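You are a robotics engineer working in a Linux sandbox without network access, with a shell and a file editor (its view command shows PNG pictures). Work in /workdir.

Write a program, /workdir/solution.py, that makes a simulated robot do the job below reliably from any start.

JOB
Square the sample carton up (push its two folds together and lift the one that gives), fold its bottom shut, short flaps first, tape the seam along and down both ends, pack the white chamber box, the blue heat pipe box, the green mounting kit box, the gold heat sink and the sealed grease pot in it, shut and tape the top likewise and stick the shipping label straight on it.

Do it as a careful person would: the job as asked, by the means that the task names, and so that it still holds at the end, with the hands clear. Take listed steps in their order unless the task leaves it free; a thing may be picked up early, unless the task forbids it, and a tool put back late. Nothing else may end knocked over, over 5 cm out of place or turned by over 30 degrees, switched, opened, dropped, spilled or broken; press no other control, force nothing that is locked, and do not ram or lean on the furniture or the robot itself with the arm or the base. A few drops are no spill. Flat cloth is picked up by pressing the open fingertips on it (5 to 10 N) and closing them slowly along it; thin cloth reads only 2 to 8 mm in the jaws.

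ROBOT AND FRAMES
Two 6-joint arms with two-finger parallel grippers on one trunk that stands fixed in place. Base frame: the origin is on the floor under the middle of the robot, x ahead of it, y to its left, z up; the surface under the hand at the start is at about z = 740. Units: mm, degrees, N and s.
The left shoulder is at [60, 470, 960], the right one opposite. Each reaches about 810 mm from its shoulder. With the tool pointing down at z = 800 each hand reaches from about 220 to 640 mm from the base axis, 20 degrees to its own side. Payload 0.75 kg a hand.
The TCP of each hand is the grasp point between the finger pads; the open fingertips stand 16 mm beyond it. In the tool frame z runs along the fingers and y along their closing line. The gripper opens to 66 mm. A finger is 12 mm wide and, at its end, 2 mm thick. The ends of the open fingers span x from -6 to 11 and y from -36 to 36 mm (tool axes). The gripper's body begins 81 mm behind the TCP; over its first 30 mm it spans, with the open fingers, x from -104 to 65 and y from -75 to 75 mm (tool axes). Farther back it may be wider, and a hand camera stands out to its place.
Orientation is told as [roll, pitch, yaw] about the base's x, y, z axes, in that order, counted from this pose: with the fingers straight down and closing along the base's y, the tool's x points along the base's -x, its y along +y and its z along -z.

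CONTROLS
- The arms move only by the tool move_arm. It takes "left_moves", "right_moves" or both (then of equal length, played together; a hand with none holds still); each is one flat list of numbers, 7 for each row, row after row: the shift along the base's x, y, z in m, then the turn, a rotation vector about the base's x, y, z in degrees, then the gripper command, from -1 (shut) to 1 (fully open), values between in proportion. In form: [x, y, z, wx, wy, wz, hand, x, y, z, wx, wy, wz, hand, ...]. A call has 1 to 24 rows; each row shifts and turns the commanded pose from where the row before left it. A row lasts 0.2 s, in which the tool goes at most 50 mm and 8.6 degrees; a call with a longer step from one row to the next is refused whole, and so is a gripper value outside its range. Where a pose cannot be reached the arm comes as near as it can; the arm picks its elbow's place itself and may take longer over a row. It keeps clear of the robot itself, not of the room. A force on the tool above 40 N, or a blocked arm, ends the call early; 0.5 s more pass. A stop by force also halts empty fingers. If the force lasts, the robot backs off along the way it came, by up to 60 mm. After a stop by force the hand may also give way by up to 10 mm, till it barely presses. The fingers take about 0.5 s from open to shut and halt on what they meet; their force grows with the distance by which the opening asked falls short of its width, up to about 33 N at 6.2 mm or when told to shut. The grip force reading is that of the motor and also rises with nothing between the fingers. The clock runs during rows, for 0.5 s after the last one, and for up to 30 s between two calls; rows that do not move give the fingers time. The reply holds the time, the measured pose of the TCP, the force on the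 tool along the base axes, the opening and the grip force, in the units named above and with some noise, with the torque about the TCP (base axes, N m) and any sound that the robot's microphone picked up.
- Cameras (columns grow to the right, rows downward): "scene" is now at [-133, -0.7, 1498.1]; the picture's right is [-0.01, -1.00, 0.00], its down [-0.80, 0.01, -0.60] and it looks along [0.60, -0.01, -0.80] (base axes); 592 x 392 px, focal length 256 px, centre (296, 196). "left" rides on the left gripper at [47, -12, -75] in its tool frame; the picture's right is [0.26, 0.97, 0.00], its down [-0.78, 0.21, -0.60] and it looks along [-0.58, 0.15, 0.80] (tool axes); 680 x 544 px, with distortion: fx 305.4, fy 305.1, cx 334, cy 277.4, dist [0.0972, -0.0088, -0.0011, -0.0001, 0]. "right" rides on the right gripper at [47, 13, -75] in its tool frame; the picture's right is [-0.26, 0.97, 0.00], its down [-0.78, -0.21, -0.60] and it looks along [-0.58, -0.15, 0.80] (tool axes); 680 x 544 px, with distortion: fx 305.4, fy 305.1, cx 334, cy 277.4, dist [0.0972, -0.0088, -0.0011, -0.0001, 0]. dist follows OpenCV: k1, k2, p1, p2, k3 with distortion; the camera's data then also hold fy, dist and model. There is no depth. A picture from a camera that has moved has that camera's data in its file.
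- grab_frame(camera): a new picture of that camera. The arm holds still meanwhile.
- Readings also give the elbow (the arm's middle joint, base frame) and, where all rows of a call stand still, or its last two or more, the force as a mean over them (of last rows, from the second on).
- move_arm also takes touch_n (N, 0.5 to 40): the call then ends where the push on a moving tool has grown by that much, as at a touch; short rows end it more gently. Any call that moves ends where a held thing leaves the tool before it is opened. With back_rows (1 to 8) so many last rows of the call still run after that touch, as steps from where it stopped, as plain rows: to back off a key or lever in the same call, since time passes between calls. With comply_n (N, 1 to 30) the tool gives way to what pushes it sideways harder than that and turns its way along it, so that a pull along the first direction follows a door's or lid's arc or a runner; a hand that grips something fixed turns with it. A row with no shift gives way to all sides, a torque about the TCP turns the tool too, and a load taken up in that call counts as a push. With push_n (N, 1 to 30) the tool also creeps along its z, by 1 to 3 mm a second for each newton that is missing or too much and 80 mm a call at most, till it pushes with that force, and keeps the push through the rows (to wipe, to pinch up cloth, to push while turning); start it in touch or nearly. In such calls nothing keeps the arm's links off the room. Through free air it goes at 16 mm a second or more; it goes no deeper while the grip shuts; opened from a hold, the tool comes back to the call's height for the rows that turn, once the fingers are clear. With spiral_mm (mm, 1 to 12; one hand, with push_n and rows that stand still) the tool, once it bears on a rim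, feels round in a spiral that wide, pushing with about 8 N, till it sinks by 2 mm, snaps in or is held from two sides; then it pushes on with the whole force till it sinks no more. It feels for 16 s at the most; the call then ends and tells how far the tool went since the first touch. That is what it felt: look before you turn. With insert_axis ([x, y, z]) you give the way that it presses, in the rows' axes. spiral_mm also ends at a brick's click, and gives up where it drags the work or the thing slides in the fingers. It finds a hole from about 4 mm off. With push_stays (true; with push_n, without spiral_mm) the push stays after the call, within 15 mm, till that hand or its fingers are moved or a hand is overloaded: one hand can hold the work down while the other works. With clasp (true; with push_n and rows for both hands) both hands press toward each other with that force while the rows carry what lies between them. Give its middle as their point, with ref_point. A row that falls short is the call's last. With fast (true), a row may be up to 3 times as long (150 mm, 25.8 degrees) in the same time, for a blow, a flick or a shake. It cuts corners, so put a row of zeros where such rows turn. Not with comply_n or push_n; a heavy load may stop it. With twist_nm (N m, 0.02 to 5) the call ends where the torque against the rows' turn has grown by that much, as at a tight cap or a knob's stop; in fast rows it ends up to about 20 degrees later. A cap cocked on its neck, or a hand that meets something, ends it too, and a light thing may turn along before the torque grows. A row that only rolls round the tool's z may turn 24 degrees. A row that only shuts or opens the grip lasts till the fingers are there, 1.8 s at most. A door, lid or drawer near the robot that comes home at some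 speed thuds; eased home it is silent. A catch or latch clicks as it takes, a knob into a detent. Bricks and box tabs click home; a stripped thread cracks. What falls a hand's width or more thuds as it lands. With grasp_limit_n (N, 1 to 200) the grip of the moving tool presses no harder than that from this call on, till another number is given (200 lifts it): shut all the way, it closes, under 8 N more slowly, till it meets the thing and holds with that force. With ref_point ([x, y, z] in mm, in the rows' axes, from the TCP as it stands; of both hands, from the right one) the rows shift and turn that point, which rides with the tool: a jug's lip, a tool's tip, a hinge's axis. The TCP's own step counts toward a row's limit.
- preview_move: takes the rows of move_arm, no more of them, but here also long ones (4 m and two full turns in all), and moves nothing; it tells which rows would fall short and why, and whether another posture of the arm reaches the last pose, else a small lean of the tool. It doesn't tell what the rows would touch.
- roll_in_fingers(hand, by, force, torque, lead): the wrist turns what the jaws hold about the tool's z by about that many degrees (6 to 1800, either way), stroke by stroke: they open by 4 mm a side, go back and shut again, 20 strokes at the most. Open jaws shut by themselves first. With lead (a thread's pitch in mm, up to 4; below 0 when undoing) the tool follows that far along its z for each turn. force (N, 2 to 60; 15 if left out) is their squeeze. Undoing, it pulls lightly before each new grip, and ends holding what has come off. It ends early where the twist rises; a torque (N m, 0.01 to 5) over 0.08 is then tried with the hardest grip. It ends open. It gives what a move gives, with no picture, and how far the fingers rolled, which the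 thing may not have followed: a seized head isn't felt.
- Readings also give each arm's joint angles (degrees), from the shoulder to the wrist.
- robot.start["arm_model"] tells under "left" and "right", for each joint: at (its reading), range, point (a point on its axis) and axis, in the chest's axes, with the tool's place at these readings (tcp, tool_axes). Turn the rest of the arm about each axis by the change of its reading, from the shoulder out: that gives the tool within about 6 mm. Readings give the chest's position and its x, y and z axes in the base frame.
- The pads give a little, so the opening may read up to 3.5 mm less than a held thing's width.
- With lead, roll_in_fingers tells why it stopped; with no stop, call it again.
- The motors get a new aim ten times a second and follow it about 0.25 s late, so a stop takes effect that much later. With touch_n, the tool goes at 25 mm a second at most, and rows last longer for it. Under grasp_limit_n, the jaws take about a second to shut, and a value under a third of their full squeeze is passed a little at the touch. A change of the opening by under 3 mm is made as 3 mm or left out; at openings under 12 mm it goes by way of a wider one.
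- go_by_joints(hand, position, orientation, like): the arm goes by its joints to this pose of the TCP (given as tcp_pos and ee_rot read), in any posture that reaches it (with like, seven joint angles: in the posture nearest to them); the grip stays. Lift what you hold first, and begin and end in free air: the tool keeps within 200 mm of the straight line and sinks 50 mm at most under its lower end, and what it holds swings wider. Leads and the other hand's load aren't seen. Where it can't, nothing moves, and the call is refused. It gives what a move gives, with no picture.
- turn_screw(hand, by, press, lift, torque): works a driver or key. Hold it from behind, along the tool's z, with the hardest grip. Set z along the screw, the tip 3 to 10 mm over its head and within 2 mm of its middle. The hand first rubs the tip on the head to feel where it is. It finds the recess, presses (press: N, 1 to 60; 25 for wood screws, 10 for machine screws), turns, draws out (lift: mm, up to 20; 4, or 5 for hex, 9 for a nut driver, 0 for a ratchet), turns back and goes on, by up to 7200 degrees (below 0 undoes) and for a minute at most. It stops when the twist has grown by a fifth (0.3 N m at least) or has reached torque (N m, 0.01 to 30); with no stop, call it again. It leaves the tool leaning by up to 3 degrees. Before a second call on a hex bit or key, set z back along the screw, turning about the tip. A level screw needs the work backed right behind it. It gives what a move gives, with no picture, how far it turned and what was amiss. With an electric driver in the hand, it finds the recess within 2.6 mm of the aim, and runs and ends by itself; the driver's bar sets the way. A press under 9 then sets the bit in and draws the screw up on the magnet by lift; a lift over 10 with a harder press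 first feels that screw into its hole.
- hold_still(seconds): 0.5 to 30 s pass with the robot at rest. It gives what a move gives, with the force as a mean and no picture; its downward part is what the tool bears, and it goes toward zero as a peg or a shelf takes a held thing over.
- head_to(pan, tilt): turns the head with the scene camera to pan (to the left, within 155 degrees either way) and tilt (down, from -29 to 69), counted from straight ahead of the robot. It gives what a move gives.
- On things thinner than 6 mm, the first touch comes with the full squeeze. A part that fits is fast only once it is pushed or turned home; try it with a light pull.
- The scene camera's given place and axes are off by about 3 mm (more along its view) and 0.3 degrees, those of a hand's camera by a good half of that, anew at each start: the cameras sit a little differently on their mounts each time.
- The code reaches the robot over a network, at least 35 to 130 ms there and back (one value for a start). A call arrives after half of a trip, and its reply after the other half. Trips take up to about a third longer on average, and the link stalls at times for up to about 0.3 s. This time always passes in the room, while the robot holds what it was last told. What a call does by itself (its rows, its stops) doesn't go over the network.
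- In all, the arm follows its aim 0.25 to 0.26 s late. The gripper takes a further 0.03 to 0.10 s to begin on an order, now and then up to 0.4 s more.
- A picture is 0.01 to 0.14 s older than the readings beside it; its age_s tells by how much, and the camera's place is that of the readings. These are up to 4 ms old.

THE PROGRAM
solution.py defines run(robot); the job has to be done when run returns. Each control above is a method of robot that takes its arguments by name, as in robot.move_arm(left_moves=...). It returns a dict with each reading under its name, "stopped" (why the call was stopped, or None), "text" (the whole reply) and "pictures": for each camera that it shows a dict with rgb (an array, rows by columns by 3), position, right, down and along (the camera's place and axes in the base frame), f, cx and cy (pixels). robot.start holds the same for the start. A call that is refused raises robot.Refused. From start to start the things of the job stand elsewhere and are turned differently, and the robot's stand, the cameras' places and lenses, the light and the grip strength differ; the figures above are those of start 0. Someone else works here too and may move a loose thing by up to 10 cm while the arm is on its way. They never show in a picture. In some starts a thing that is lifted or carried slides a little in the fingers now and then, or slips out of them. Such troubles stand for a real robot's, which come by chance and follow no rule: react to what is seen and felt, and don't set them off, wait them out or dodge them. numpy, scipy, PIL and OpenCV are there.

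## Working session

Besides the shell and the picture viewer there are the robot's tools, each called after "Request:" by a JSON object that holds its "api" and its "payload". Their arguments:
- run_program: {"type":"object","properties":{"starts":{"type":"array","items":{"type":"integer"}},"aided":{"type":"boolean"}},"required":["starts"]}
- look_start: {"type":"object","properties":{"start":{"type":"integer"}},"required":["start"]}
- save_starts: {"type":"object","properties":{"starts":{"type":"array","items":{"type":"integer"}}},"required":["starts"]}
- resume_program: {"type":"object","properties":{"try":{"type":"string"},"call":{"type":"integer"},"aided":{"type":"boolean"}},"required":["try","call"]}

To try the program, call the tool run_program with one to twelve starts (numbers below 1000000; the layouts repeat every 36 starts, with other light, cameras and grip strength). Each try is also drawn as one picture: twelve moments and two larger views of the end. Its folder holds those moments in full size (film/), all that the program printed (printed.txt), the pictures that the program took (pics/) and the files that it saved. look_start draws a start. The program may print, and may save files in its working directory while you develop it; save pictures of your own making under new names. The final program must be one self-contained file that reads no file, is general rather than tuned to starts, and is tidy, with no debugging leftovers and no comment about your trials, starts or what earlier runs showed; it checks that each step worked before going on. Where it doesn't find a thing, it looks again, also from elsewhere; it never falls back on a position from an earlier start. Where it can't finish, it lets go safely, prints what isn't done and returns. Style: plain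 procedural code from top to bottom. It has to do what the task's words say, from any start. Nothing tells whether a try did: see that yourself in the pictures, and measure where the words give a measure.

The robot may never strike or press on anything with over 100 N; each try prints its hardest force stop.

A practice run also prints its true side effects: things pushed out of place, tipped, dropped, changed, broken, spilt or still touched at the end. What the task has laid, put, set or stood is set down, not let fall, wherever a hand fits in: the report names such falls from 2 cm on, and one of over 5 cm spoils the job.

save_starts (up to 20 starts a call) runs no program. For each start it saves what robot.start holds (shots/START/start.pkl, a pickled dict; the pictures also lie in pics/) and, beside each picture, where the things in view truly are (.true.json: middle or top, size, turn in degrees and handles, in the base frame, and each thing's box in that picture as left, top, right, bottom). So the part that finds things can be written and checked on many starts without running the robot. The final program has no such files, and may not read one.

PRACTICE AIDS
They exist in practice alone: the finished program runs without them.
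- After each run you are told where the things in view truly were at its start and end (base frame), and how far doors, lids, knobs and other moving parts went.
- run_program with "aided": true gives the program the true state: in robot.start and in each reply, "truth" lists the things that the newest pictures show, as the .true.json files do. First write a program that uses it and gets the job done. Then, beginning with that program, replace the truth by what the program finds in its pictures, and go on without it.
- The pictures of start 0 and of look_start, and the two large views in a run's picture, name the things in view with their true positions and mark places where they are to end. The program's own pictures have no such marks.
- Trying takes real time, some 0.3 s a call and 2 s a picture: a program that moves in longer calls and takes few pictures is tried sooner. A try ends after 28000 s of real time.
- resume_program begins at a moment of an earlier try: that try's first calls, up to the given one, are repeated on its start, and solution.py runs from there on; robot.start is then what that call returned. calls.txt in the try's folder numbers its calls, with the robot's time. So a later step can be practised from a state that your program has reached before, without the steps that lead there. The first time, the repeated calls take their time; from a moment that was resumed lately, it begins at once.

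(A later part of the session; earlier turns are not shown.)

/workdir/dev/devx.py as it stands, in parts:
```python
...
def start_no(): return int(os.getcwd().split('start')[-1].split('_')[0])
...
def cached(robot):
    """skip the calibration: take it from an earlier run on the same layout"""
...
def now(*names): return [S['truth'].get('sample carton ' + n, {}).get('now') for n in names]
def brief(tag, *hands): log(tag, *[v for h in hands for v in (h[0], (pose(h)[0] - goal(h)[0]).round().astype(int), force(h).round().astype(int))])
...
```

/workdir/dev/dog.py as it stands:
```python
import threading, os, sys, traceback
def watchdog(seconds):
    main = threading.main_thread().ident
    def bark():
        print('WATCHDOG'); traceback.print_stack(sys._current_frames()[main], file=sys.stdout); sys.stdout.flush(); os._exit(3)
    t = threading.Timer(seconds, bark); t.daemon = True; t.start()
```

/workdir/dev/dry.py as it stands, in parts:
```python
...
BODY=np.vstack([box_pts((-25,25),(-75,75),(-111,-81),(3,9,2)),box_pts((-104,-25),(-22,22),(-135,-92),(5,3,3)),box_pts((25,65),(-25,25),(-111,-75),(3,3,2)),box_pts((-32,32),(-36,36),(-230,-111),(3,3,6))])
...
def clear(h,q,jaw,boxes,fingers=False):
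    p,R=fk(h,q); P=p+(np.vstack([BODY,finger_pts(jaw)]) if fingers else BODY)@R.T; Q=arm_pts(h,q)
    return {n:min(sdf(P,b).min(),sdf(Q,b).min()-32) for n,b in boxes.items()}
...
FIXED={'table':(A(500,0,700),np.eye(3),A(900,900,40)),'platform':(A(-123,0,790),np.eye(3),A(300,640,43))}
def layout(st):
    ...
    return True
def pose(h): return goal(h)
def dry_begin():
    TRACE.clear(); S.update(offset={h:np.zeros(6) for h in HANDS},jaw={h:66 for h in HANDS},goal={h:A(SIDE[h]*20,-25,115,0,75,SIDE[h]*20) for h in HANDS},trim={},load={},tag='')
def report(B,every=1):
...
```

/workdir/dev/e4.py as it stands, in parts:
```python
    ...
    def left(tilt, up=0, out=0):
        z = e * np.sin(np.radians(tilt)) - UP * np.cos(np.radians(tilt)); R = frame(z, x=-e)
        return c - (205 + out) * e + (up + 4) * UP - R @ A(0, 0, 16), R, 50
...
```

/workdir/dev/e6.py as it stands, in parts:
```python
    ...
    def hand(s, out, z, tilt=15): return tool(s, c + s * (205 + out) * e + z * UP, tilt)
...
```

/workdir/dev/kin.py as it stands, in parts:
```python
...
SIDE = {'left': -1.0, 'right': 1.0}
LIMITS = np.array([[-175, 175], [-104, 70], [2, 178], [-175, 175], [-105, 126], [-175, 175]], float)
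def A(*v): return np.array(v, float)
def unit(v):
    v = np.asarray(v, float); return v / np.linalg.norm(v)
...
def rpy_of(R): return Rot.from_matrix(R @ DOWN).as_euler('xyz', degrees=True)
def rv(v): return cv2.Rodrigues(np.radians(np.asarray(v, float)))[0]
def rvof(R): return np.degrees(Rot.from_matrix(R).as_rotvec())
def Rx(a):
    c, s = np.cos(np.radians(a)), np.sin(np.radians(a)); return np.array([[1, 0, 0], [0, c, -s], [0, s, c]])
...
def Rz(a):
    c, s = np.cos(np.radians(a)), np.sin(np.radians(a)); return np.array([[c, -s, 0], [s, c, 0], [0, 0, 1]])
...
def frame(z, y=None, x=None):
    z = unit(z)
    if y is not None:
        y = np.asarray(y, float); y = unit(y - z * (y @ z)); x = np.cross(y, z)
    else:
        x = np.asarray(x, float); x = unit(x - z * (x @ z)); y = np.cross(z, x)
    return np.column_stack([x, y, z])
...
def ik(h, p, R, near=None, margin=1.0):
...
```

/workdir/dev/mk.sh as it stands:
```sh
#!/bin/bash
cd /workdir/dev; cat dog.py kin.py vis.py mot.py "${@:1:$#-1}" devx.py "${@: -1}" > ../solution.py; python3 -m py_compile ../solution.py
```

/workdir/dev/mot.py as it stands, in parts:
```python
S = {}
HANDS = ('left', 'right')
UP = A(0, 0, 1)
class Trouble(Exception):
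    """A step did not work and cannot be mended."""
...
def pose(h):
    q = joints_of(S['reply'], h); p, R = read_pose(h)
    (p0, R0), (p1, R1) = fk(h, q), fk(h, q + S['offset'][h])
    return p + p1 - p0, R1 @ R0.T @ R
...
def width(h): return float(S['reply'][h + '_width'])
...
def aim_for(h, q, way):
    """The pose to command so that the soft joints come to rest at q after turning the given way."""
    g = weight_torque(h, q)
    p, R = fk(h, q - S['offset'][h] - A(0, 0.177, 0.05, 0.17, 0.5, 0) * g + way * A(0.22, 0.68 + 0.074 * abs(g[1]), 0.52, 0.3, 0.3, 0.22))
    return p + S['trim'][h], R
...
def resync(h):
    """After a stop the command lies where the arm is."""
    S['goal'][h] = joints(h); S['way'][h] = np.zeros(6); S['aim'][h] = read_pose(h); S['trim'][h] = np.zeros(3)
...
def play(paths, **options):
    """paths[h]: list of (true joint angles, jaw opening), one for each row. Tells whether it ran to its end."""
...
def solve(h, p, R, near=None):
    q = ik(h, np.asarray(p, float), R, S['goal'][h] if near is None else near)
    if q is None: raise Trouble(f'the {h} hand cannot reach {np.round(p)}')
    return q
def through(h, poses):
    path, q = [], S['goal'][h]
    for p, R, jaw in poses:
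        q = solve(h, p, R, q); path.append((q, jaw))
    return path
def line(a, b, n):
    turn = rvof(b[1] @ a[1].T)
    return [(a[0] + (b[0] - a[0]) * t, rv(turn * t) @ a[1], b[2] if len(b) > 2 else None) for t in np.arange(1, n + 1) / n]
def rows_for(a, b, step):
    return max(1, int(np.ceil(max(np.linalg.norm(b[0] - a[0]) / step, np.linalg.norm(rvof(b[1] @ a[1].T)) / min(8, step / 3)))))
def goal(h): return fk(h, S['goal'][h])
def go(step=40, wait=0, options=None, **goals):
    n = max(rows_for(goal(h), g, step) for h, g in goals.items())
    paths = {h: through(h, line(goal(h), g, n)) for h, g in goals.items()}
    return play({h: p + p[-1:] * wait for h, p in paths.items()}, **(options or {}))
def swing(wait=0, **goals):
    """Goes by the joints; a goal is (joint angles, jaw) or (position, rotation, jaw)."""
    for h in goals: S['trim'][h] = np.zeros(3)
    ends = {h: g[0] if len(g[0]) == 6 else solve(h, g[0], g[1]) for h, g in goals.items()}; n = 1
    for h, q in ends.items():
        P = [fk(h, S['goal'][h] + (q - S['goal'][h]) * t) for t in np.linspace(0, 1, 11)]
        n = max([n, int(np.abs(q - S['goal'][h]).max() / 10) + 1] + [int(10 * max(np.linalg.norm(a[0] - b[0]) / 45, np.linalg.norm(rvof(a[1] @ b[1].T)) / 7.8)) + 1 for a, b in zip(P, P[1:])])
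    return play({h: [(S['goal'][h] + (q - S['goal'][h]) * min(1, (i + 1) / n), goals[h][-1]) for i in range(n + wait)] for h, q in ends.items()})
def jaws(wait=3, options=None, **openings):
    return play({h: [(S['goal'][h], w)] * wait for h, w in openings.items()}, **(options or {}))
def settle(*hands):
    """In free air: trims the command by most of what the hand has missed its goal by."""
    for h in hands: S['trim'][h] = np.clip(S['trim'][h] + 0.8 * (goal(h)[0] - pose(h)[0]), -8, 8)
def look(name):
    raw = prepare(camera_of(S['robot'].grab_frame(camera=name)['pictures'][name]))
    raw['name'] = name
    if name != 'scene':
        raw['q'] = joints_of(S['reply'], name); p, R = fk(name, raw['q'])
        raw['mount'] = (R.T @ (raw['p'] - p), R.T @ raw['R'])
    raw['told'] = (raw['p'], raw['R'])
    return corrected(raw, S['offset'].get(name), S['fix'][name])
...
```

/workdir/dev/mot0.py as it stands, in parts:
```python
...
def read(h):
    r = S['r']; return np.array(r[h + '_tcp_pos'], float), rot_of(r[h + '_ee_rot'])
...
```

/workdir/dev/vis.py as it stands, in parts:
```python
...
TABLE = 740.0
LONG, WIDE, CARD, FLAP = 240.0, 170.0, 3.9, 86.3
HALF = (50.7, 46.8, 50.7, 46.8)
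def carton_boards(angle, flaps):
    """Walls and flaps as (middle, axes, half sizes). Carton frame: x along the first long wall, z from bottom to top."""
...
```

View /workdir/v/a.png

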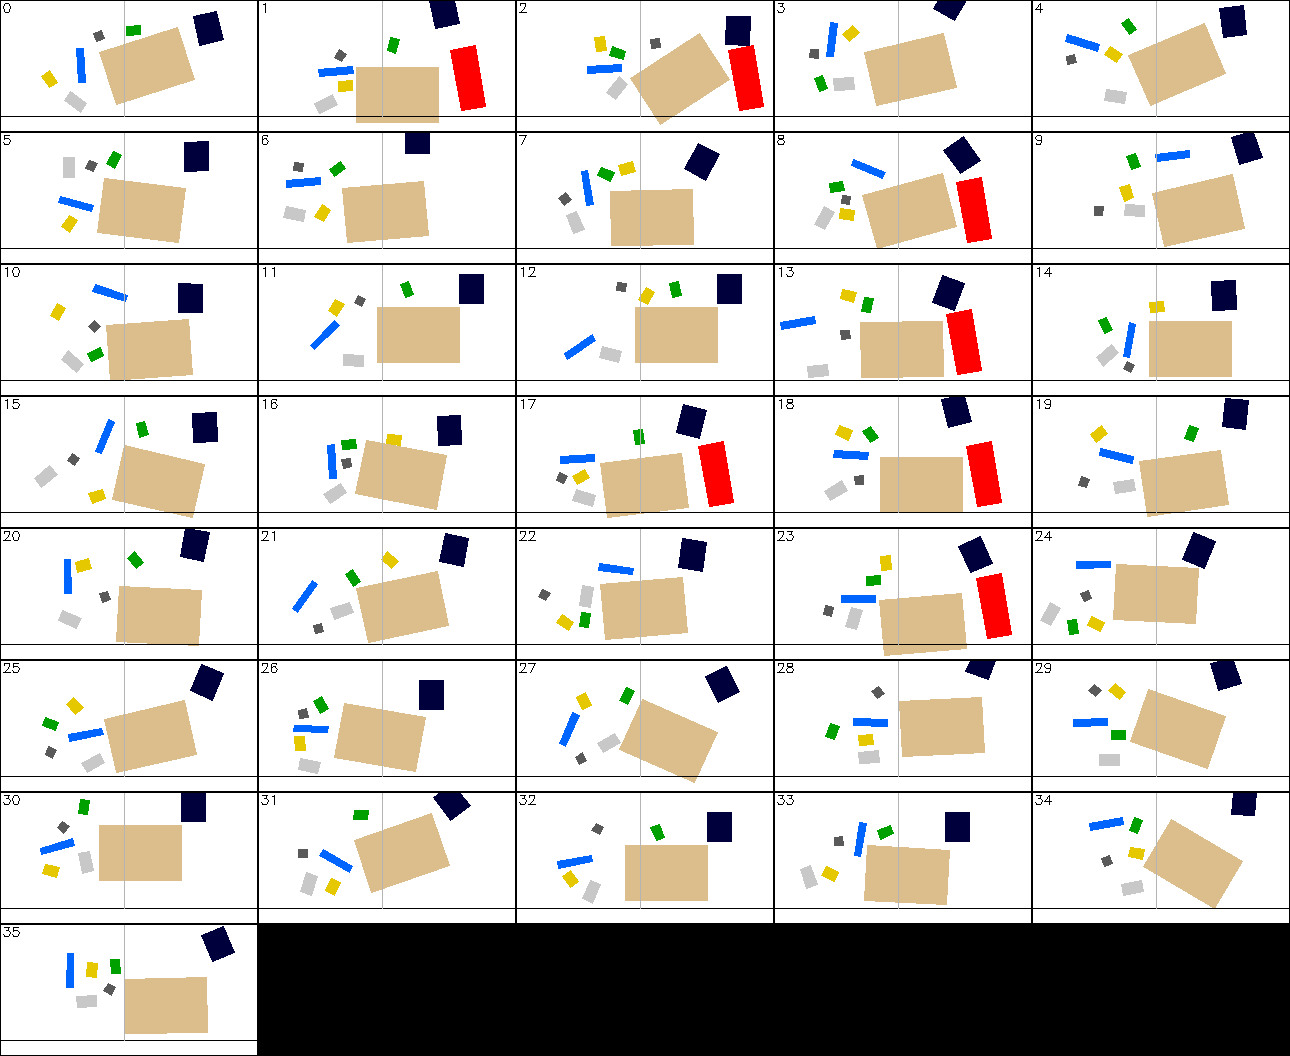

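```bash
cd /workdir/dev; python3 - <<'EOF'
s=open('mot.py').read()
s=s.replace('''        q = solve(h, p, R, q); path.append((q, jaw))
    return path
''','''        q, old = solve(h, p, R, q), q; path.append((q, jaw))
        if np.abs(q - old).max() > 45: raise Trouble(f'the {h} wrist would have to turn over at {np.round(p)}')
    return path
def plan(h, poses):
    """Joint angles for all poses in the wrist posture that has most room, and that room in degrees."""
    best = (None, -1)
    for side in (1, -1):
        Q = [ik(h, *poses[0][:2], A(0, 0, 0, 0, 900 * side, 0))]
        for p, R, *_ in poses[1:]:
            if Q[-1] is not None: Q.append(ik(h, p, R, Q[-1]))
        if Q[-1] is None or (len(Q) > 1 and np.abs(np.diff(Q, axis=0)).max() > 30): continue
        Q = np.array(Q)
        room = min((Q - LIMITS[:, 0]).min(), (LIMITS[:, 1] - Q).min(), np.abs(Q[:, 4]).min() - 8, Q[:, 2].min() - 25)
        if room > best[1]: best = (Q, room)
    return best
def jump(h, q):
    """Goes by the joints, also into the wrist's other posture."""
    S['trim'][h] = np.zeros(3); way = np.sign(q - S['goal'][h]); p, R = aim_for(h, q, way)
    like = np.insert((q - S['offset'][h]) * A(SIDE[h], 1, 1, SIDE[h], 1, SIDE[h]), 2, 0)
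    S['reply'] = S['robot'].go_by_joints(hand=h, position=p.tolist(), orientation=rpy_of(R).tolist(), like=like.tolist())
    S['goal'][h], S['way'][h], S['aim'][h] = q, way, (p, R)
    if S['reply']['stopped']: resync(h)
    return not S['reply']['stopped']
''')
open('mot.py','w').write(s)
s=open('dry.py').read()
s=s.replace("def pose(h): return goal(h)","def pose(h): return goal(h)\ndef jump(h,q):\n    a=S['goal'][h]; n=int(np.abs(q-a).max()/10)+1; return play({h:[(a+(q-a)*(i+1)/n,None) for i in range(n)]})")
open('dry.py','w').write(s)
EOF
cat > sq.py <<'EOF'
def cs(a): return np.cos(np.radians(a)), np.sin(np.radians(a))
def tag(t): S['tag'] = t
def track(options=None, **poses): return play({h: through(h, p) for h, p in poses.items()}, **(options or {}))
def shifted(g, v, jaw=None): return g[0] + v, g[1], g[2] if jaw is None and len(g) > 2 else jaw
def dense(poses, step=30):
    out = [poses[0]]
    for b in poses[1:]: out += line(out[-1], b, rows_for(out[-1], b, step))
    return out
def between(a, b, step=30):
    """Poses of the carton from a to b."""
    n = int(max(np.linalg.norm(b[0] - a[0]) / step, np.linalg.norm(rvof(b[1] @ a[1].T)) / 6)) + 1
    return [g[:2] for g in line(a, b, n)]
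def wall_hand(n, w, lean, camera, spot):
    """Carton frame: both open fingertips on the wall at spot, whose normal is n; the fingers lean towards w."""
    R = frame(-n * cs(lean)[0] + w * cs(lean)[1], x=-camera * w - camera * n * 0.5)
    return spot - R @ A(8 if camera > 0 else -3, 0, 16), R
def riding(carton, hand, jaw=66): return carton[0] + carton[1] @ hand[0], carton[1] @ hand[1], jaw
def stand_way(start, end):
    high = A(0, 0, 935); mid = (start[0] + end[0]) / 2 * A(1, 1, 0)
    def yaw(R): return np.degrees(np.arctan2(R[1, 0], R[0, 0]))
    keys = [start, (start[0] + 45 * UP, start[1]), (mid + high, Rz((yaw(start[1]) + yaw(end[1])) / 2) @ Rx(45)), (end[0] + 22 * UP, end[1])]
    return [start] + [g for a, b in zip(keys, keys[1:]) for g in between(a, b)] + between(keys[-1], end, 8)
EOF
cat > t.py <<'EOF'
exec(open('/workdir/dev/dry.py').read()); exec(open('/workdir/dev/sq.py').read())
import itertools
B=dict(FIXED); B['gun']=(A(400,-370,767),np.eye(3),A(170,115,27)); B['feeder']=(A(630,-330,777),np.eye(3),A(120,150,38)); B['goods']=(A(400,400,757),np.eye(3),A(300,180,17))
dry_begin()
for start in ((A(370,100,827),Rz(-90)@Rx(90)),(A(415,-37,827),Rz(-72)@Rx(90))):
  way=stand_way(start,(A(350,-50,877),Rz(-35)))
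  for h in HANDS:
    out=[]
    for lean,om,cam in itertools.product((25,35,45,52),(0,15,30,45,60),(1,-1)):
        n=A(SIDE[h],0,0); w=A(0,-cs(om)[1],-cs(om)[0]); g=wall_hand(n,w,lean,cam,122*n+A(0,12,0))
        P=g[0]+BODY@g[1].T; gap=(P@n).min()-122
        Q,room=plan(h,[riding(c,g) for c in way])
        if Q is None or gap<4: continue
        cl=min((v,k) for q in Q[::2] for k,v in clear(h,q,66,B).items())
        out.append((round(min(room,cl[0]),0),lean,om,cam,round(room),cl[1],round(cl[0]),round(gap),Q[0].round().astype(int).tolist(),Q[-1].round().astype(int).tolist()))
    print(h)
    for o in sorted(out,reverse=True)[:5]: print(' ',*o)
EOF
timeout 200 python3 t.py
```

```text
left
  20.0 35 60 -1 20 platform 28 31 [-16, 19, 141, 68, -50, 13] [-66, 22, 137, 0, -52, -65]
  19.0 45 60 -1 19 platform 38 5 [-22, 13, 142, 63, -36, 10] [-59, 19, 135, 22, -45, -78]
  17.0 25 45 -1 21 platform 17 55 [-12, 28, 141, 64, -67, 37] [-75, 22, 135, -27, -52, -37]
  16.0 45 60 1 16 platform 31 24 [-21, 13, 142, -117, 37, 11] [-60, 20, 136, -159, 46, -77]
  14.0 52 60 1 14 platform 40 11 [-26, 10, 142, -120, 26, 9] [-56, 19, 133, -142, 43, -89]
right
left
  19.0 25 30 -1 20 platform 19 55 [-51, 34, 131, -1, -64, 63] [-78, 20, 132, -40, -46, -14]
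  15.0 25 45 -1 15 platform 17 55 [-49, 31, 131, 6, -55, 46] [-75, 22, 135, -27, -52, -37]
  12.0 35 30 1 12 platform 15 42 [-57, 32, 131, 162, 57, 70] [-74, 16, 132, 145, 31, -15]
  12.0 25 60 -1 16 platform 12 55 [-45, 29, 130, 17, -48, 26] [-73, 25, 136, -18, -60, -57]
  11.0 35 30 -1 11 platform 36 31 [-57, 32, 130, -19, -56, 71] [-73, 15, 132, -34, -30, -14]
right
  -22.0 52 0 1 11 gun -22 11 [26, 44, 125, 149, 81, -84] [29, 57, 39, 34, 101, 65]
  -24.0 45 0 1 5 gun -24 24 [22, 45, 121, 138, 80, -81] [27, 62, 33, 40, 106, 66]
```

```bash
cd /workdir
cd dev; cat > sq.py <<'EOF'
def cs(a): return np.cos(np.radians(a)), np.sin(np.radians(a))
def tag(t): S['tag'] = t
def track(options=None, **poses): return play({h: through(h, p) for h, p in poses.items()}, **(options or {}))
def shifted(g, v, jaw=None): return g[0] + v, g[1], g[2] if jaw is None and len(g) > 2 else jaw
def backed(g, by, jaw=None): return shifted(g, -by * g[1][:, 2], jaw)
def at_tip(tip, R, jaw, x=2.5, y=0): return tip - R @ A(x, y, 16), R, jaw
def leaning(out, tilt, jaw_line=None):
    """A hand that points down and leans towards out; without jaw_line its big camera is on the upper side."""
    z = -out * cs(tilt)[1] - UP * cs(tilt)[0]
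    return frame(z, x=out - UP * 0.1) if jaw_line is None else frame(z, y=jaw_line)
def reach(**ways):
    """Brings each hand to the first of its poses, in the wrist posture that suits all of them."""
    ends = {}
    for h, poses in ways.items():
        Q, room = plan(h, poses)
        if Q is None: raise Trouble(f'the {h} hand cannot follow the way from {np.round(poses[0][0])}')
        ends[h] = (Q[0], poses[0][2])
        if Q[0][4] * S['goal'][h][4] < 0: jump(h, Q[0])
    return swing(wait=1, **ends)
def dense(poses, step=30):
    out = [poses[0]]
    for b in poses[1:]: out += line(out[-1], b, rows_for(out[-1], b, step))
    return out
def open_up(flat, height=10):
    e = Rz(flat[2]) @ A(1, 0, 0); a = np.cross(UP, e); c = A(flat[0], flat[1], TABLE); gap = 40
    def stop(out, z, tilt=18): return at_tip(c - (205 + out) * e + z * UP, leaning(-e, tilt), 50, -3)
    def fork(tip, tilt=25):
        R = frame(-e * cs(tilt)[1] - UP * cs(tilt)[0], x=a)
        return at_tip(tip, R, gap, 2.5, np.sign(R[:, 1] @ e) * gap / 2)
    def beside(out, z): return fork(c + (205 + out) * e + z * UP)
    def arc(t):
        tilt = np.interp(t, (20, 60), (25, 40)); (ct, st_), (cw, sw) = cs(t), cs(max(t, 90 - tilt))
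        fold = c + (35 + 170 * ct) * e + (4 + 170 * st_) * UP
        seat = CARD * (e * st_ - UP * ct) - (e * cw + UP * sw) * (gap * cs(tilt)[1] - CARD * (1 + ct)) / sw
        return fork(fold + seat * np.interp(t, (10, 35), (0, 1)) + np.interp(t, (9, 25, 50, 70), (20, 11, 2, 0)) * unit(c - 205 * e - fold), tilt)
    tag('over'); swing(wait=1, right=beside(14, 70), left=stop(12, 70))
    go(step=20, right=beside(14, 15), left=stop(12, 18)); settle(*HANDS)
    tag('down'); go(step=7, wait=1, right=beside(14, -7), left=stop(12, -1)); felt = pose('right')[0][2] - beside(14, 0)[0][2]; st(f'table {felt:.1f}')
    c2 = felt * UP
    go(step=9, wait=1, right=beside(12, felt + height)); miss = pose('right')[0][2] - goal('right')[0][2]; st('level')
    S['trim']['right'][2] -= miss
    go(step=6, right=beside(-16, felt + height), left=stop(-9, 0)); st('touch')
    tag('lift'); track(right=[shifted(arc(t), c2) for t in (3.5, 5, 7, 9, 12)]); st('12')
    track(right=[shifted(arc(t), c2) for t in (15, 19, 24)]); st('24')
    T = (30, 36, 42, 48, 54, 60, 66, 72, 78, 84, 88)
    track(right=[arc(t) for t in T], left=[stop(np.interp(t, (30, 50, 88), (-8, -3, 2)), np.interp(t, (30, 55, 88), (2, 7, 20)), np.interp(t, (24, 88), (18, 44))) for t in T]); st('88')
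    tag('back'); track(right=[arc(t) for t in (80, 72, 64, 56)] + [shifted(arc(48), 12 * e), shifted(arc(42), 28 * e + 8 * UP), shifted(arc(42), 50 * e + 45 * UP), shifted(arc(42), 60 * e + 90 * UP)], left=[shifted(goal('left'), -e * u + UP * v) for u, v in ((0, 0),) * 4 + ((8, 6), (14, 30), (18, 70), (22, 110))])
def flap_frame(carton, i):
    """Middle of the hinge of the flap on wall i, with its axes: along the hinge, inward, out of the tube."""
    p, R, angle = carton; mid, B, size = carton_boards(angle, np.zeros((2, 4)))[3 * i]
    return p + R @ (mid + size[2] * UP), R @ B
def pinch(carton, i, along, lean, jaw=None, depth=11):
    """The hand that holds flap i by its free edge; lean is towards the end of the hinge that has its sign."""
    H, B = flap_frame(carton, i); side = np.sign(lean) * B[:, 0]
    return H + along * B[:, 0] + (FLAP - depth) * B[:, 2], frame(-B[:, 2] * cs(abs(lean))[0] - side * cs(abs(lean))[1], x=S.get('flip', 1) * side), jaw
def stages(keys, step=30):
    """Poses of the carton, as (middle, rotation, angle), through the given ones."""
    out = [keys[0]]
    for a, b in zip(keys, keys[1:]):
        turn = rvof(b[1] @ a[1].T); n = int(max(np.linalg.norm(b[0] - a[0]) / step, (np.linalg.norm(turn) + abs(b[2] - a[2])) / 6.5)) + 1
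        out += [(a[0] + (b[0] - a[0]) * t, rv(turn * t) @ a[1], a[2] + (b[2] - a[2]) * t) for t in np.arange(1, n + 1) / n]
    return out
def steer(keys, grips, name):
    """Takes the carton by two flaps, leads it through the key poses and lets go."""
    way = stages(keys); ways = {}
    for h, g in grips.items():
        held = [pinch(c, *g) for c in way]; out0, out1 = way[0][1][:, 2], way[-1][1][:, 2]
        ways[h] = [shifted(held[0], out0 * 42 - held[0][1][:, 2] * 15, 56)] + held + [shifted(held[-1], out1 * 48, 56)]
    tag(name + ' reach'); reach(**ways); settle(*HANDS)
    tag(name + ' grip'); go(step=15, wait=1, **{h: w[1] for h, w in ways.items()}); jaws(left=0, right=0, wait=3); st(f"gripped {width('left')} {width('right')}")
    tag(name); track(**{h: w[2:-1] + w[-2:-1] for h, w in ways.items()}); st(f"led {width('left')} {width('right')}")
    jaws(left=56, right=56, wait=3); go(step=20, **{h: w[-1] for h, w in ways.items()}); st('free')
def standing(x, y, yaw, up=0, angle=90): return A(x, y, TABLE + FLAP + HALF[0] + up), Rz(yaw), angle
def stand_up(carton, place, over=122):
    p, R, angle = carton; high = A(p[0], p[1], 850); e = R[:, 0]; end = standing(*place)
    yaw = np.degrees(np.arctan2(e[1], e[0]))
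    keys = [carton, (high, R, 85), (high, R, over), (high + 20 * UP, R @ Rx(-8), 90), ((high + end[0]) / 2 * A(1, 1, 0) + 915 * UP, Rz((yaw + place[2]) / 2) @ Rx(45), 90), standing(*place, 18), standing(*place, 8), standing(*place, -1)]
    S['flip'] = 1; steer(keys, {'left': (3, -30, -30), 'right': (1, 22, 30)}, 'stand')
def flap_tip(carton, i, angle, radius, along=0, off=0):
    H, B = flap_frame(carton, i); c, s = cs(angle)
    return H + along * B[:, 0] + radius * (B[:, 2] * c + B[:, 1] * s) + (CARD / 2 + off) * (B[:, 2] * s - B[:, 1] * c)
def fold_short(carton, top=125):
    def hand(h, t, off=0):
        return at_tip(flap_tip(carton, 2 - int(SIDE[h]), t, np.interp(t, (0, 90), (58, 47)), 0, off), leaning(SIDE[h] * carton[1][:, 0], np.interp(t, (0, 80), (52, 40))), 0, np.interp(t, (35, 60), (-3, 8)))
    ways = {h: [shifted(hand(h, 0, 25), 50 * UP), hand(h, 0, 25), hand(h, 0, 8)] + [hand(h, t) for t in list(np.arange(8, top, 11)) + [top, top]] for h in HANDS}
    tag('short reach'); go(**{h: w[0] for h, w in ways.items()}); settle(*HANDS)
    tag('short'); track(**{h: dense(w) + w[-1:] for h, w in ways.items()}); st('folded')
    track(**{h: [hand(h, top - 15), hand(h, top - 32)] + [backed(hand(h, top - 32), d) for d in (30, 70, 110)] for h in HANDS}); st('released')
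def fold_long(carton):
    e = carton[1][:, 0]
    def hand(h, t, off=0):
        return at_tip(flap_tip(carton, 1 - int(SIDE[h]), t, 58, 14, off + 2), leaning(SIDE[h] * e, 45), 0, 5)
    ways = {h: [shifted(hand(h, 0, 30), 62 * UP), hand(h, 0, 30), hand(h, 0, 8)] + [hand(h, t) for t in (8, 19, 30, 41, 52, 63, 74, 84, 92, 95, 95)] for h in HANDS}
    tag('long reach'); go(**{h: w[0] for h, w in ways.items()}); settle(*HANDS)
    tag('long'); track(**{h: dense(w) + w[-1:] for h, w in ways.items()}); st('folded')
    track(**{h: [hand(h, t) for t in (80, 65, 50)] + [shifted(hand(h, 50), d * UP) for d in (25, 50)] for h in HANDS}); st('released')
EOF
cat > e8.py <<'EOF'
WATCH = 1200
def st(tag): 
    T = S['truth']; c = T.get('sample carton', {})
    brief(f"{tag} ang {angle_now()} C {c.get('centre')} {c.get('yaw')} {c.get('tilt')} fl {now(*[w + ' bottom flap' for w in ('left', 'right', 'front', 'back')])}", *HANDS)
def angle_now():
    l, b, r = now('left wall', 'back wall', 'right wall'); return l if l is not None else r if r is not None else 180 - b if b is not None else 90
def see(lying=False):
    look('scene'); c = S['truth']['sample carton']; t = angle_now(); R = Rz(c['yaw']) @ Rx(90 * lying); st('see')
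    return A(*c['centre']) - R @ carton_boards(t, np.zeros((2, 4)))[0][0], R, t
def pipeline(flat, height, over, top):
    open_up(flat, height); carton = see(True); checkpoint('open')
    if carton[2] < 35: return
    stand_up(carton, (325, 0, -90), over); carton = see(); checkpoint('stood')
    fold_short(carton, top); carton = see(); checkpoint('short')
    S['flip'] = 1; steer([carton, (carton[0] + 10 * UP, *carton[1:]), standing(350, -50, -30, 10), standing(350, -50, -30, -1)], {'left': (2, 25, 42), 'right': (0, 25, 42)}, 'yaw'); carton = see(); checkpoint('yawed')
    fold_long(carton); carton = see(); checkpoint('long')
def main(robot):
    flat = cached(robot); look('scene')
    pipeline(flat, *{0: (10, 122, 125), 36: (8, 118, 120), 72: (12, 126, 130), 108: (6, 122, 135)}[start_no()])
EOF
cat > t.py <<'EOF'
exec(open('/workdir/dev/dry.py').read()); exec(open('/workdir/dev/sq.py').read()); exec(open('/workdir/dev/e8.py').read())
def st(t): pass
def checkpoint(n): pass
for flat,B in (layout(0),(A(420,15,-90),FIXED)):
  dry_begin(); e=Rz(flat[2])@A(1,0,0); t=50
  seq=iter([(A(flat[0],flat[1],743+85*cs(t)[1])+e*(-85+85*cs(t)[0]),Rz(flat[2])@Rx(90),t),standing(325,0,-90),standing(325,0,-90),standing(350,-50,-30),None])
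  def see(l=False): return next(seq)
  try: pipeline(flat,10,122,125)
  except Trouble as x: print(x)
  report(B,2)
EOF
timeout 100 python3 t.py
```

```text
the left hand cannot follow the way from [224. -49. 838.]
over       n27 | l q[-48 33 103 -16 28 37] |q5|>28 dq3 blue 58 | r q[10 40 91 30 57 154] |q5|>57 dq6 feeder 5 gap 320
down       n13 | l q[-49 38 98 -15 28 35] |q5|>26 dq1 blue 39 | r q[13 41 92 31 54 155] |q5|>54 dq1 feeder -8 gap 269
lift       n19 | l q[-43 33 119 -120 23 144] |q5|>15 dq15 blue 12 | r q[25 28 87 44 67 168] |q5|>54 dq3 feeder 9 gap 207
back       n8 | l q[-41 13 122 -78 21 101] |q5|>21 dq19 blue 12 | r q[7 25 82 33 82 162] |q5|>67 dq7 feeder 89 gap 227Traceback (most recent call last):
  File "/workdir/dev/t.py", line 8, in <module>
    try: pipeline(flat,10,122,125)
         ~~~~~~~~^^^^^^^^^^^^^^^^^
  File "<string>", line 13, in pipeline
  File "<string>", line 78, in stand_up
  File "<string>", line 70, in steer
  File "<string>", line 14, in width
KeyError: 'reply'
```

```bash
cd /workdir/dev; cat >> dry.py <<'EOF'
def width(h): return 0
EOF
cat > t.py <<'EOF'
exec(open('/workdir/dev/dry.py').read()); exec(open('/workdir/dev/sq.py').read())
import itertools
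B=dict(FIXED); B['gun']=(A(400,-380,767),np.eye(3),A(170,115,27)); B['feeder']=(A(630,-330,777),np.eye(3),A(120,150,38)); B['goods']=(A(400,400,757),np.eye(3),A(300,300,17))
dry_begin()
for flat in (A(420,15,-90),A(380,30,-90),A(440,-100,-90)):
 for when in ('lying','standing'):
  e=Rz(flat[2])@A(1,0,0); t=50; carton=(A(flat[0],flat[1],743+85*cs(t)[1])+e*(-85+85*cs(t)[0]),Rz(flat[2])@Rx(90),t)
  p,R,_=carton; high=A(p[0],p[1],850); place=(325,0,-90); end=standing(*place)
  if when=='lying': keys = [carton, (high, R, 85), (high, R, 122), (high + 20 * UP, R @ Rx(-8), 90), ((high + end[0]) / 2 * A(1, 1, 0) + 915 * UP, Rz(-90) @ Rx(45), 90), standing(*place, 18), standing(*place, -1)]
  else: keys = [carton, (high+15*UP, R@Rx(-8), 75), ((high + end[0]) / 2 * A(1, 1, 0) + 915 * UP, Rz(-90) @ Rx(45), 85), standing(*place, 18), standing(*place,15,122),standing(*place,15), standing(*place, -1)]
  way=stages(keys); print(flat,when)
  for h,i,s in (('left',3,-1),('right',1,1)):
    out=[]
    for lean,fl in itertools.product((10,20,30,40),(1,-1)):
        S['flip']=fl; held=[pinch(c,i,s*25,s*lean) for c in way]; held=[shifted(held[0], R[:,2] * 42 - held[0][1][:, 2] * 15, 56)]+held+[shifted(held[-1],48*UP)]
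        Q,room=plan(h,held)
        if Q is None: continue
        cl=min((v,k) for q in Q[::2] for k,v in clear(h,q,66,B).items())
        out.append((round(min(room,cl[0]),0),lean,fl,round(room),cl[1],round(cl[0]),Q[0].round().astype(int).tolist(),Q[-1].round().astype(int).tolist()))
    for o in sorted(out,reverse=True)[:2]: print('  ',h,*o)
EOF
timeout 200 python3 t.py
```

```text
[420.  15. -90.] lying
   left -39.0 30 1 4 platform -39 [-89, 37, 110, 62, 81, 75] [-42, 37, 42, -23, 122, 129]
   left -40.0 20 1 13 platform -40 [-91, 39, 115, 71, 82, 67] [-44, 31, 50, -15, 113, 132]
   right -41.0 30 1 4 platform -41 [88, 30, 129, -102, 61, 22] [42, 37, 42, 23, 122, -129]
   right -41.0 10 1 23 platform -41 [93, 44, 116, -91, 81, 20] [47, 25, 59, 8, 103, -132]
[420.  15. -90.] standing
   left -29.0 30 -1 4 platform -29 [-89, 37, 110, 62, 81, -105] [-42, 37, 42, -23, 122, -51]
   left -38.0 20 -1 13 platform -38 [-91, 39, 115, 71, 82, -113] [-44, 31, 50, -15, 113, -48]
   right -41.0 10 1 14 platform -41 [93, 44, 116, -91, 81, 20] [47, 25, 59, 8, 103, -132]
   right -43.0 20 1 9 platform -43 [91, 37, 123, -96, 72, 21] [44, 31, 50, 15, 113, -132]
[380.  30. -90.] lying
   left -41.0 30 1 4 platform -41 [-95, 36, 114, 58, 82, 72] [-42, 37, 42, -23, 122, 129]
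   left -43.0 20 1 13 platform -43 [-97, 38, 117, 65, 84, 64] [-44, 31, 50, -15, 113, 132]
   right -41.0 30 1 4 platform -41 [95, 32, 125, -94, 63, 19] [42, 37, 42, 23, 122, -129]
   right -43.0 20 1 13 platform -43 [98, 38, 119, -89, 74, 18] [44, 31, 50, 15, 113, -132]
[380.  30. -90.] standing
   left -33.0 30 -1 4 platform -33 [-95, 36, 114, 58, 82, -108] [-42, 37, 42, -23, 122, -51]
   left -39.0 30 1 4 platform -39 [-95, 36, 114, 58, 82, 72] [-42, 37, 42, -23, 122, 129]
   right -42.0 10 1 14 platform -42 [99, 45, 111, -85, 84, 17] [47, 25, 59, 8, 103, -132]
   right -43.0 20 1 9 platform -43 [98, 38, 119, -89, 74, 18] [44, 31, 50, 15, 113, -132]
[ 440. -100.  -90.] lying
   left -39.0 30 1 4 platform -39 [-87, 52, 77, 62, 88, 92] [-42, 37, 42, -23, 122, 129]
   left -39.0 10 1 17 platform -39 [-89, 53, 89, 81, 88, 78] [-47, 25, 59, -8, 103, 132]
   right -39.0 10 1 23 platform -39 [89, 39, 140, -97, 82, 40] [47, 25, 59, 8, 103, -132]
   right -41.0 30 1 4 platform -41 [81, 25, 152, -118, 66, 41] [42, 37, 42, 23, 122, -129]
[ 440. -100.  -90.] standing
   left -21.0 30 -1 4 platform -21 [-87, 52, 77, 62, 88, -88] [-42, 37, 42, -23, 122, -51]
   left -34.0 20 -1 13 platform -34 [-88, 52, 84, 71, 87, -95] [-44, 31, 50, -15, 113, -48]
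   right -39.0 10 1 14 platform -39 [89, 39, 140, -97, 82, 40] [47, 25, 59, 8, 103, -132]
   right -43.0 20 1 9 platform -43 [86, 32, 146, -107, 74, 40] [44, 31, 50, 15, 113, -132]
```

```bash
cd /workdir/dev; cat >> sq.py <<'EOF'
def wall_hand(n, w, lean, camera, spot):
    """Carton frame: both open fingertips on the wall at spot, whose normal is n; the fingers lean towards w."""
    R = frame(-n * cs(lean)[0] + w * cs(lean)[1], x=-camera * w - camera * n * 0.5)
    return spot - R @ A(8 if camera > 0 else -3, 0, 16), R
def riding(carton, hand, jaw=66): return carton[0] + carton[1] @ hand[0], carton[1] @ hand[1], jaw
EOF
cat > t.py <<'EOF'
exec(open('/workdir/dev/dry.py').read()); exec(open('/workdir/dev/sq.py').read())
import itertools
B=dict(FIXED); B['gun']=(A(400,-380,767),np.eye(3),A(170,115,27)); B['feeder']=(A(630,-330,777),np.eye(3),A(120,150,38)); B['goods']=(A(400,400,757),np.eye(3),A(300,300,17))
dry_begin(); res={}
for p,yaw in ((A(420,100,827),-90),(A(360,115,827),-90),(A(415,-37,827),-72),(A(420,-15,827),-90)):
  R=Rz(yaw)@Rx(90); place=(360,0,-90); end=standing(*place)
  way=stages([(p,R,90),(p+40*UP,R,90),((p+end[0])/2*A(1,1,0)+920*UP,Rz((yaw-90)/2)@Rx(45),90),standing(*place,20),end])
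  for h in HANDS:
    for lean,om,cam in itertools.product((20,30,40,48),(15,30,45,60,75),(1,-1)):
        n=A(SIDE[h],0,0); w=A(0,-cs(om)[1],-cs(om)[0]); g=wall_hand(n,w,lean,cam,124*n+A(0,10,0))
        P=g[0]+BODY@g[1].T; gap=(P@n).min()-124
        Q,room=plan(h,[shifted(riding(way[0],g),R@n*30+60*UP)]+[riding(c,g) for c in way]+[shifted(riding(end,g),end[1]@n*30)])
        if Q is None or gap<6: res.setdefault((h,lean,om,cam),[]).append((-99,)); continue
        cl=min((v,k) for q in Q[::2] for k,v in clear(h,q,66,B).items())
        res.setdefault((h,lean,om,cam),[]).append((round(min(room,cl[0]),0),round(room),cl[1],round(cl[0]),round(gap),Q[0].round().astype(int).tolist(),Q[-1].round().astype(int).tolist()))
for h in HANDS:
    for v,k in sorted([(min(r,key=lambda x:x[0]),k) for k,r in res.items() if k[0]==h],key=lambda x:-x[0][0])[:5]: print(k,*v)
EOF
timeout 300 python3 t.py
```

```text
('left', 20, 45, -1) 28.0 28 goods 35 67 [-2, 23, 130, 82, -70, 19] [-17, 33, 114, 95, -77, -81]
('left', 20, 60, -1) 23.0 23 goods 41 67 [-2, 22, 126, 89, -69, -1] [-17, 37, 111, 96, -82, -94]
('left', 30, 75, 1) 23.0 23 goods 36 50 [-40, 12, 133, -138, 31, -9] [-17, 42, 101, -76, 91, -113]
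('left', 30, 30, -1) 22.0 22 goods 30 43 [-52, 18, 139, -8, -53, 67] [-19, 28, 112, 105, -69, -77]
('left', 20, 30, -1) 21.0 31 goods 21 67 [-2, 25, 132, 76, -73, 38] [-18, 30, 117, 93, -71, -66]
('right', 30, 45, -1) 25.0 25 gun 60 43 [47, 21, 125, -32, -38, -30] [18, 33, 107, -106, -77, 90]
('right', 30, 60, -1) 21.0 21 gun 41 43 [37, 25, 113, -67, -36, 10] [18, 38, 103, -106, -84, 103]
('right', 20, 75, -1) 17.0 23 feeder 17 67 [11, 37, 93, 74, 79, -146] [17, 40, 109, 85, 87, -73]
('right', 20, 60, -1) 16.0 23 feeder 16 67 [11, 36, 98, -101, -76, 16] [17, 37, 111, -96, -82, 94]
('right', 20, 45, -1) 15.0 26 gun 15 67 [10, 36, 102, -95, -75, -3] [17, 33, 114, -95, -77, 81]
```

```bash
cd /workdir/dev; python3 - <<'EOF'
s=open('sq.py').read()
s=s.replace("def open_up(flat, height=10):","def open_up(flat, height=10, over=121):").replace("c = A(flat[0], flat[1], TABLE); gap = 40","c = A(flat[0], flat[1], TABLE) - 20 * a; gap = 40").replace("cs(tilt)[0], x=a)","cs(tilt)[0], x=-a)")
i=s.index("    T = (30, 36,"); j=s.index("def flap_frame")
s=s[:i]+'''    def pressed(t): return shifted(arc(t), c2 - np.interp(t, (66, 84, 100, over), (0, 9, 9, 0)) * UP)
    T = (30, 36, 42, 48, 54, 60, 66, 72, 78, 84, 88)
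    track(right=[pressed(t) for t in T], left=[stop(np.interp(t, (30, 50, 88), (-8, -3, 1)), np.interp(t, (30, 88), (2, 13)), np.interp(t, (24, 88), (18, 44))) for t in T]); st('88')
    tag('over'); track(left=[shifted(goal('left'), -e * u + UP * v) for u, v in ((8, 3), (18, 14), (35, 40), (60, 80), (85, 120), (105, 160))]); st('left off')
    track(right=[pressed(t) for t in list(np.linspace(88, over, 8)[1:]) + [over]]); st('over')
    track(right=[shifted(arc(t), c2 + 2 * UP) for t in over - A(7, 14, 21, 28, 34)] + [backed(arc(over - 36), d) for d in (12, 40, 80)])
'''+s[j:]
i=s.index("def stand_up"); j=s.index("def flap_tip")
s=s[:i]+'''def clasp(keys, grips, name, squeeze=7):
    """Takes the carton between both hands by two walls, leads it through the key poses and lets go."""
    way = stages(keys); ways = {}; touch = {}
    for h, (n, w, lean, offset) in grips.items():
        half = np.abs(n) @ A(LONG, WIDE, 0) / 2 + CARD
        def hand(carton, off): return riding(carton, wall_hand(n, w, lean, -1, n * (half + off) + offset))
        ways[h] = [shifted(hand(way[0], 40), 70 * UP), hand(way[0], 22)] + [hand(c, -squeeze) for c in way] + [hand(way[-1], 6), hand(way[-1], 25), shifted(hand(way[-1], 45), 70 * UP)]
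    tag(name + ' reach'); reach(**ways); go(wait=1, **{h: w[1] for h, w in ways.items()}); settle(*HANDS)
    tag(name + ' grip'); go(step=7, wait=1, **{h: w[2] for h, w in ways.items()}); st('clasped')
    tag(name); track(**{h: w[3:-3] + w[-4:-3] for h, w in ways.items()}); st('led')
    track(**{h: dense(w[-3:]) for h, w in ways.items()}); st('free')
def stand_up(carton, place):
    p, R, angle = carton; end = standing(*place); yaw = np.degrees(np.arctan2(R[1, 0], R[0, 0]))
    keys = [(p, R, 90), (p + 40 * UP, R, 90), ((p + end[0]) / 2 * A(1, 1, 0) + 922 * UP, Rz((yaw + place[2]) / 2) @ Rx(45), 90), standing(*place, 20), standing(*place, 10), standing(*place, 4), standing(*place, -2)]
    clasp(keys, {h: (A(SIDE[h], 0, 0), unit(A(0, -1, -1)), 28, A(0, 5, 0)) for h in HANDS}, 'stand')
'''+s[j:]
open('sq.py','w').write(s)
s=open('e8.py').read()
s=s.replace("open_up(flat, height);","open_up(flat, height, over);").replace("(325, 0, -90), over)","(350, 0, -90))").replace("< 35","< 65")
open('e8.py','w').write(s)
EOF
cat > t.py <<'EOF'
exec(open('/workdir/dev/dry.py').read()); exec(open('/workdir/dev/sq.py').read()); exec(open('/workdir/dev/e8.py').read())
def st(t): pass
def checkpoint(n): pass
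for flat,B in (layout(0),(A(420,15,-90),FIXED)):
  dry_begin(); e=Rz(flat[2])@A(1,0,0); t=90
  seq=iter([(A(flat[0],flat[1],743+85*cs(t)[1])+e*(-85+85*cs(t)[0]),Rz(flat[2])@Rx(90),t),standing(350,0,-90),standing(350,0,-90),standing(350,-50,-30),None])
  def see(l=False): return next(seq)
  try: pipeline(flat,10,122,125)
  except Trouble as x: print(x)
  report(B,2)
EOF
timeout 100 python3 t.py
```

```text
over       n37 | l q[-36 -5 137 -67 26 93] |q5|>22 dq118 blue 25 | r q[18 20 87 41 77 -11] |q5|>56 dq16 feeder 9 gap 223
down       n13 | l q[-51 37 100 -14 27 32] |q5|>24 dq1 blue 41 | r q[13 39 96 32 52 -26] |q5|>52 dq1 feeder 7 gap 269
lift       n19 | l q[-46 34 120 -129 23 151] |q5|>13 dq17 blue 13 | r q[25 27 93 45 63 -15] |q5|>52 dq2 feeder 13 gap 205
stand reach n28 | l q[-49 29 137 2 -57 48] |q5|>0 dq9 white 34 | r q[14 39 109 -87 -65 -14] |q5|>0 dq10 table 55 gap 294
stand grip n6 | l q[-52 30 132 0 -53 49] |q5|>53 dq1 white 37 | r q[18 39 109 -83 -63 -15] |q5|>63 dq1 table 55 gap 236
stand      n27 | l q[-17 21 112 107 -80 -96] |q5|>32 dq15 white 60 | r q[17 21 112 -107 -80 96] |q5|>60 dq8 table 75 gap 236
short reach n6 | l q[-28 -3 112 123 -57 -90] |q5|>57 dq4 blue 170 | r q[28 -3 112 -123 -57 90] |q5|>57 dq4 platform 176 gap 301
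short      n23 | l q[-34 0 106 140 -56 -106] |q5|>39 dq6 platform 162 | r q[34 0 106 -140 -56 106] |q5|>39 dq6 platform 162 gap 105
yaw reach  n38 | l q[-39 25 65 -35 65 59] |q5|>3 dq10 platform 169 | r q[56 2 98 31 47 -49] |q5|>1 dq9 platform 184 gap 68
yaw grip   n8 | l q[-40 27 72 -38 57 64] |q5|>57 dq2 platform 167 | r q[57 6 104 36 39 -55] |q5|>39 dq2 platform 183 gap 91
yaw        n19 | l q[-62 12 87 28 48 -45] |q5|>33 dq15 platform 167 | r q[35 22 71 39 104 -111] |q5|>39 dq10 platform 170 gap 91
long reach n1 | l q[-58 8 91 29 44 -43] |q5|>44 dq5 platform 182 | r q[32 16 79 40 105 -114] |q5|>104 dq8 platform 176 gap 143
long       n22 | l q[-67 16 85 36 46 -55] |q5|>34 dq4 platform 135 | r q[36 32 60 42 105 -109] |q5|>95 dq6 platform 154 gap 16
over       n40 | l q[1 8 119 -50 65 119] |q5|>34 dq53 table 34 | r q[37 17 91 41 52 17] |q5|>34 dq23 table 98 gap 213
down       n13 | l q[-29 32 111 -31 32 87] |q5|>31 dq1 table 65 | r q[33 34 106 41 33 -1] |q5|>32 dq1 table 58 gap 269
lift       n19 | l q[-16 34 119 -77 43 141] |q5|>32 dq6 table 31 | r q[43 30 88 44 42 15] |q5|>33 dq4 table 71 gap 205
stand reach n28 | l q[-6 30 132 70 -64 31] |q5|>3 dq10 table 55 | r q[39 37 114 -41 -47 -29] |q5|>4 dq9 table 55 gap 294
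stand grip n6 | l q[-12 31 131 64 -62 31] |q5|>62 dq1 table 55 | r q[42 38 110 -39 -44 -28] |q5|>44 dq1 table 55 gap 236
stand      n25 | l q[-17 21 112 107 -80 -96] |q5|>54 dq12 table 75 | r q[17 21 112 -107 -80 96] |q5|>37 dq13 table 75 gap 236
short reach n6 | l q[-28 -3 112 123 -57 -90] |q5|>57 dq4 platform 176 | r q[28 -3 112 -123 -57 90] |q5|>57 dq4 platform 176 gap 301
short      n23 | l q[-34 0 106 140 -56 -106] |q5|>39 dq6 platform 162 | r q[34 0 106 -140 -56 106] |q5|>39 dq6 platform 162 gap 105
yaw reach  n38 | l q[-39 25 65 -35 65 59] |q5|>3 dq10 platform 169 | r q[56 2 98 31 47 -49] |q5|>1 dq9 platform 184 gap 68
yaw grip   n8 | l q[-40 27 72 -38 57 64] |q5|>57 dq2 platform 167 | r q[57 6 104 36 39 -55] |q5|>39 dq2 platform 183 gap 91
yaw        n19 | l q[-62 12 87 28 48 -45] |q5|>33 dq15 platform 167 | r q[35 22 71 39 104 -111] |q5|>39 dq10 platform 170 gap 91
long reach n1 | l q[-58 8 91 29 44 -43] |q5|>44 dq5 platform 182 | r q[32 16 79 40 105 -114] |q5|>104 dq8 platform 176 gap 143
long       n22 | l q[-67 16 85 36 46 -55] |q5|>34 dq4 platform 135 | r q[36 32 60 42 105 -109] |q5|>95 dq6 platform 154 gap 16
```

```bash
cd /workdir/dev; python3 - <<'EOF'
s=open('sq.py').read()
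s=s.replace('''        if Q[0][4] * S['goal'][h][4] < 0: jump(h, Q[0])
    return swing''','''    flips = [h for h in ends if ends[h][0][4] * S['goal'][h][4] < 0]
    if flips: draw_back(*flips)
    for h in flips: jump(h, np.r_[S['goal'][h][:3], ends[h][0][3:]])
    return swing''')
s=s.replace("def reach(**ways):","def draw_back(*hands): return swing(**{h: (np.r_[SIDE[h] * 25, -22, 104, S['goal'][h][3:]], None) for h in hands})\ndef reach(**ways):")
s=s.replace("tag('over'); track(left","tag('bend'); track(left")
open('sq.py','w').write(s)
EOF
./mk.sh sq.py e8.py
```

```text
(no output)
```

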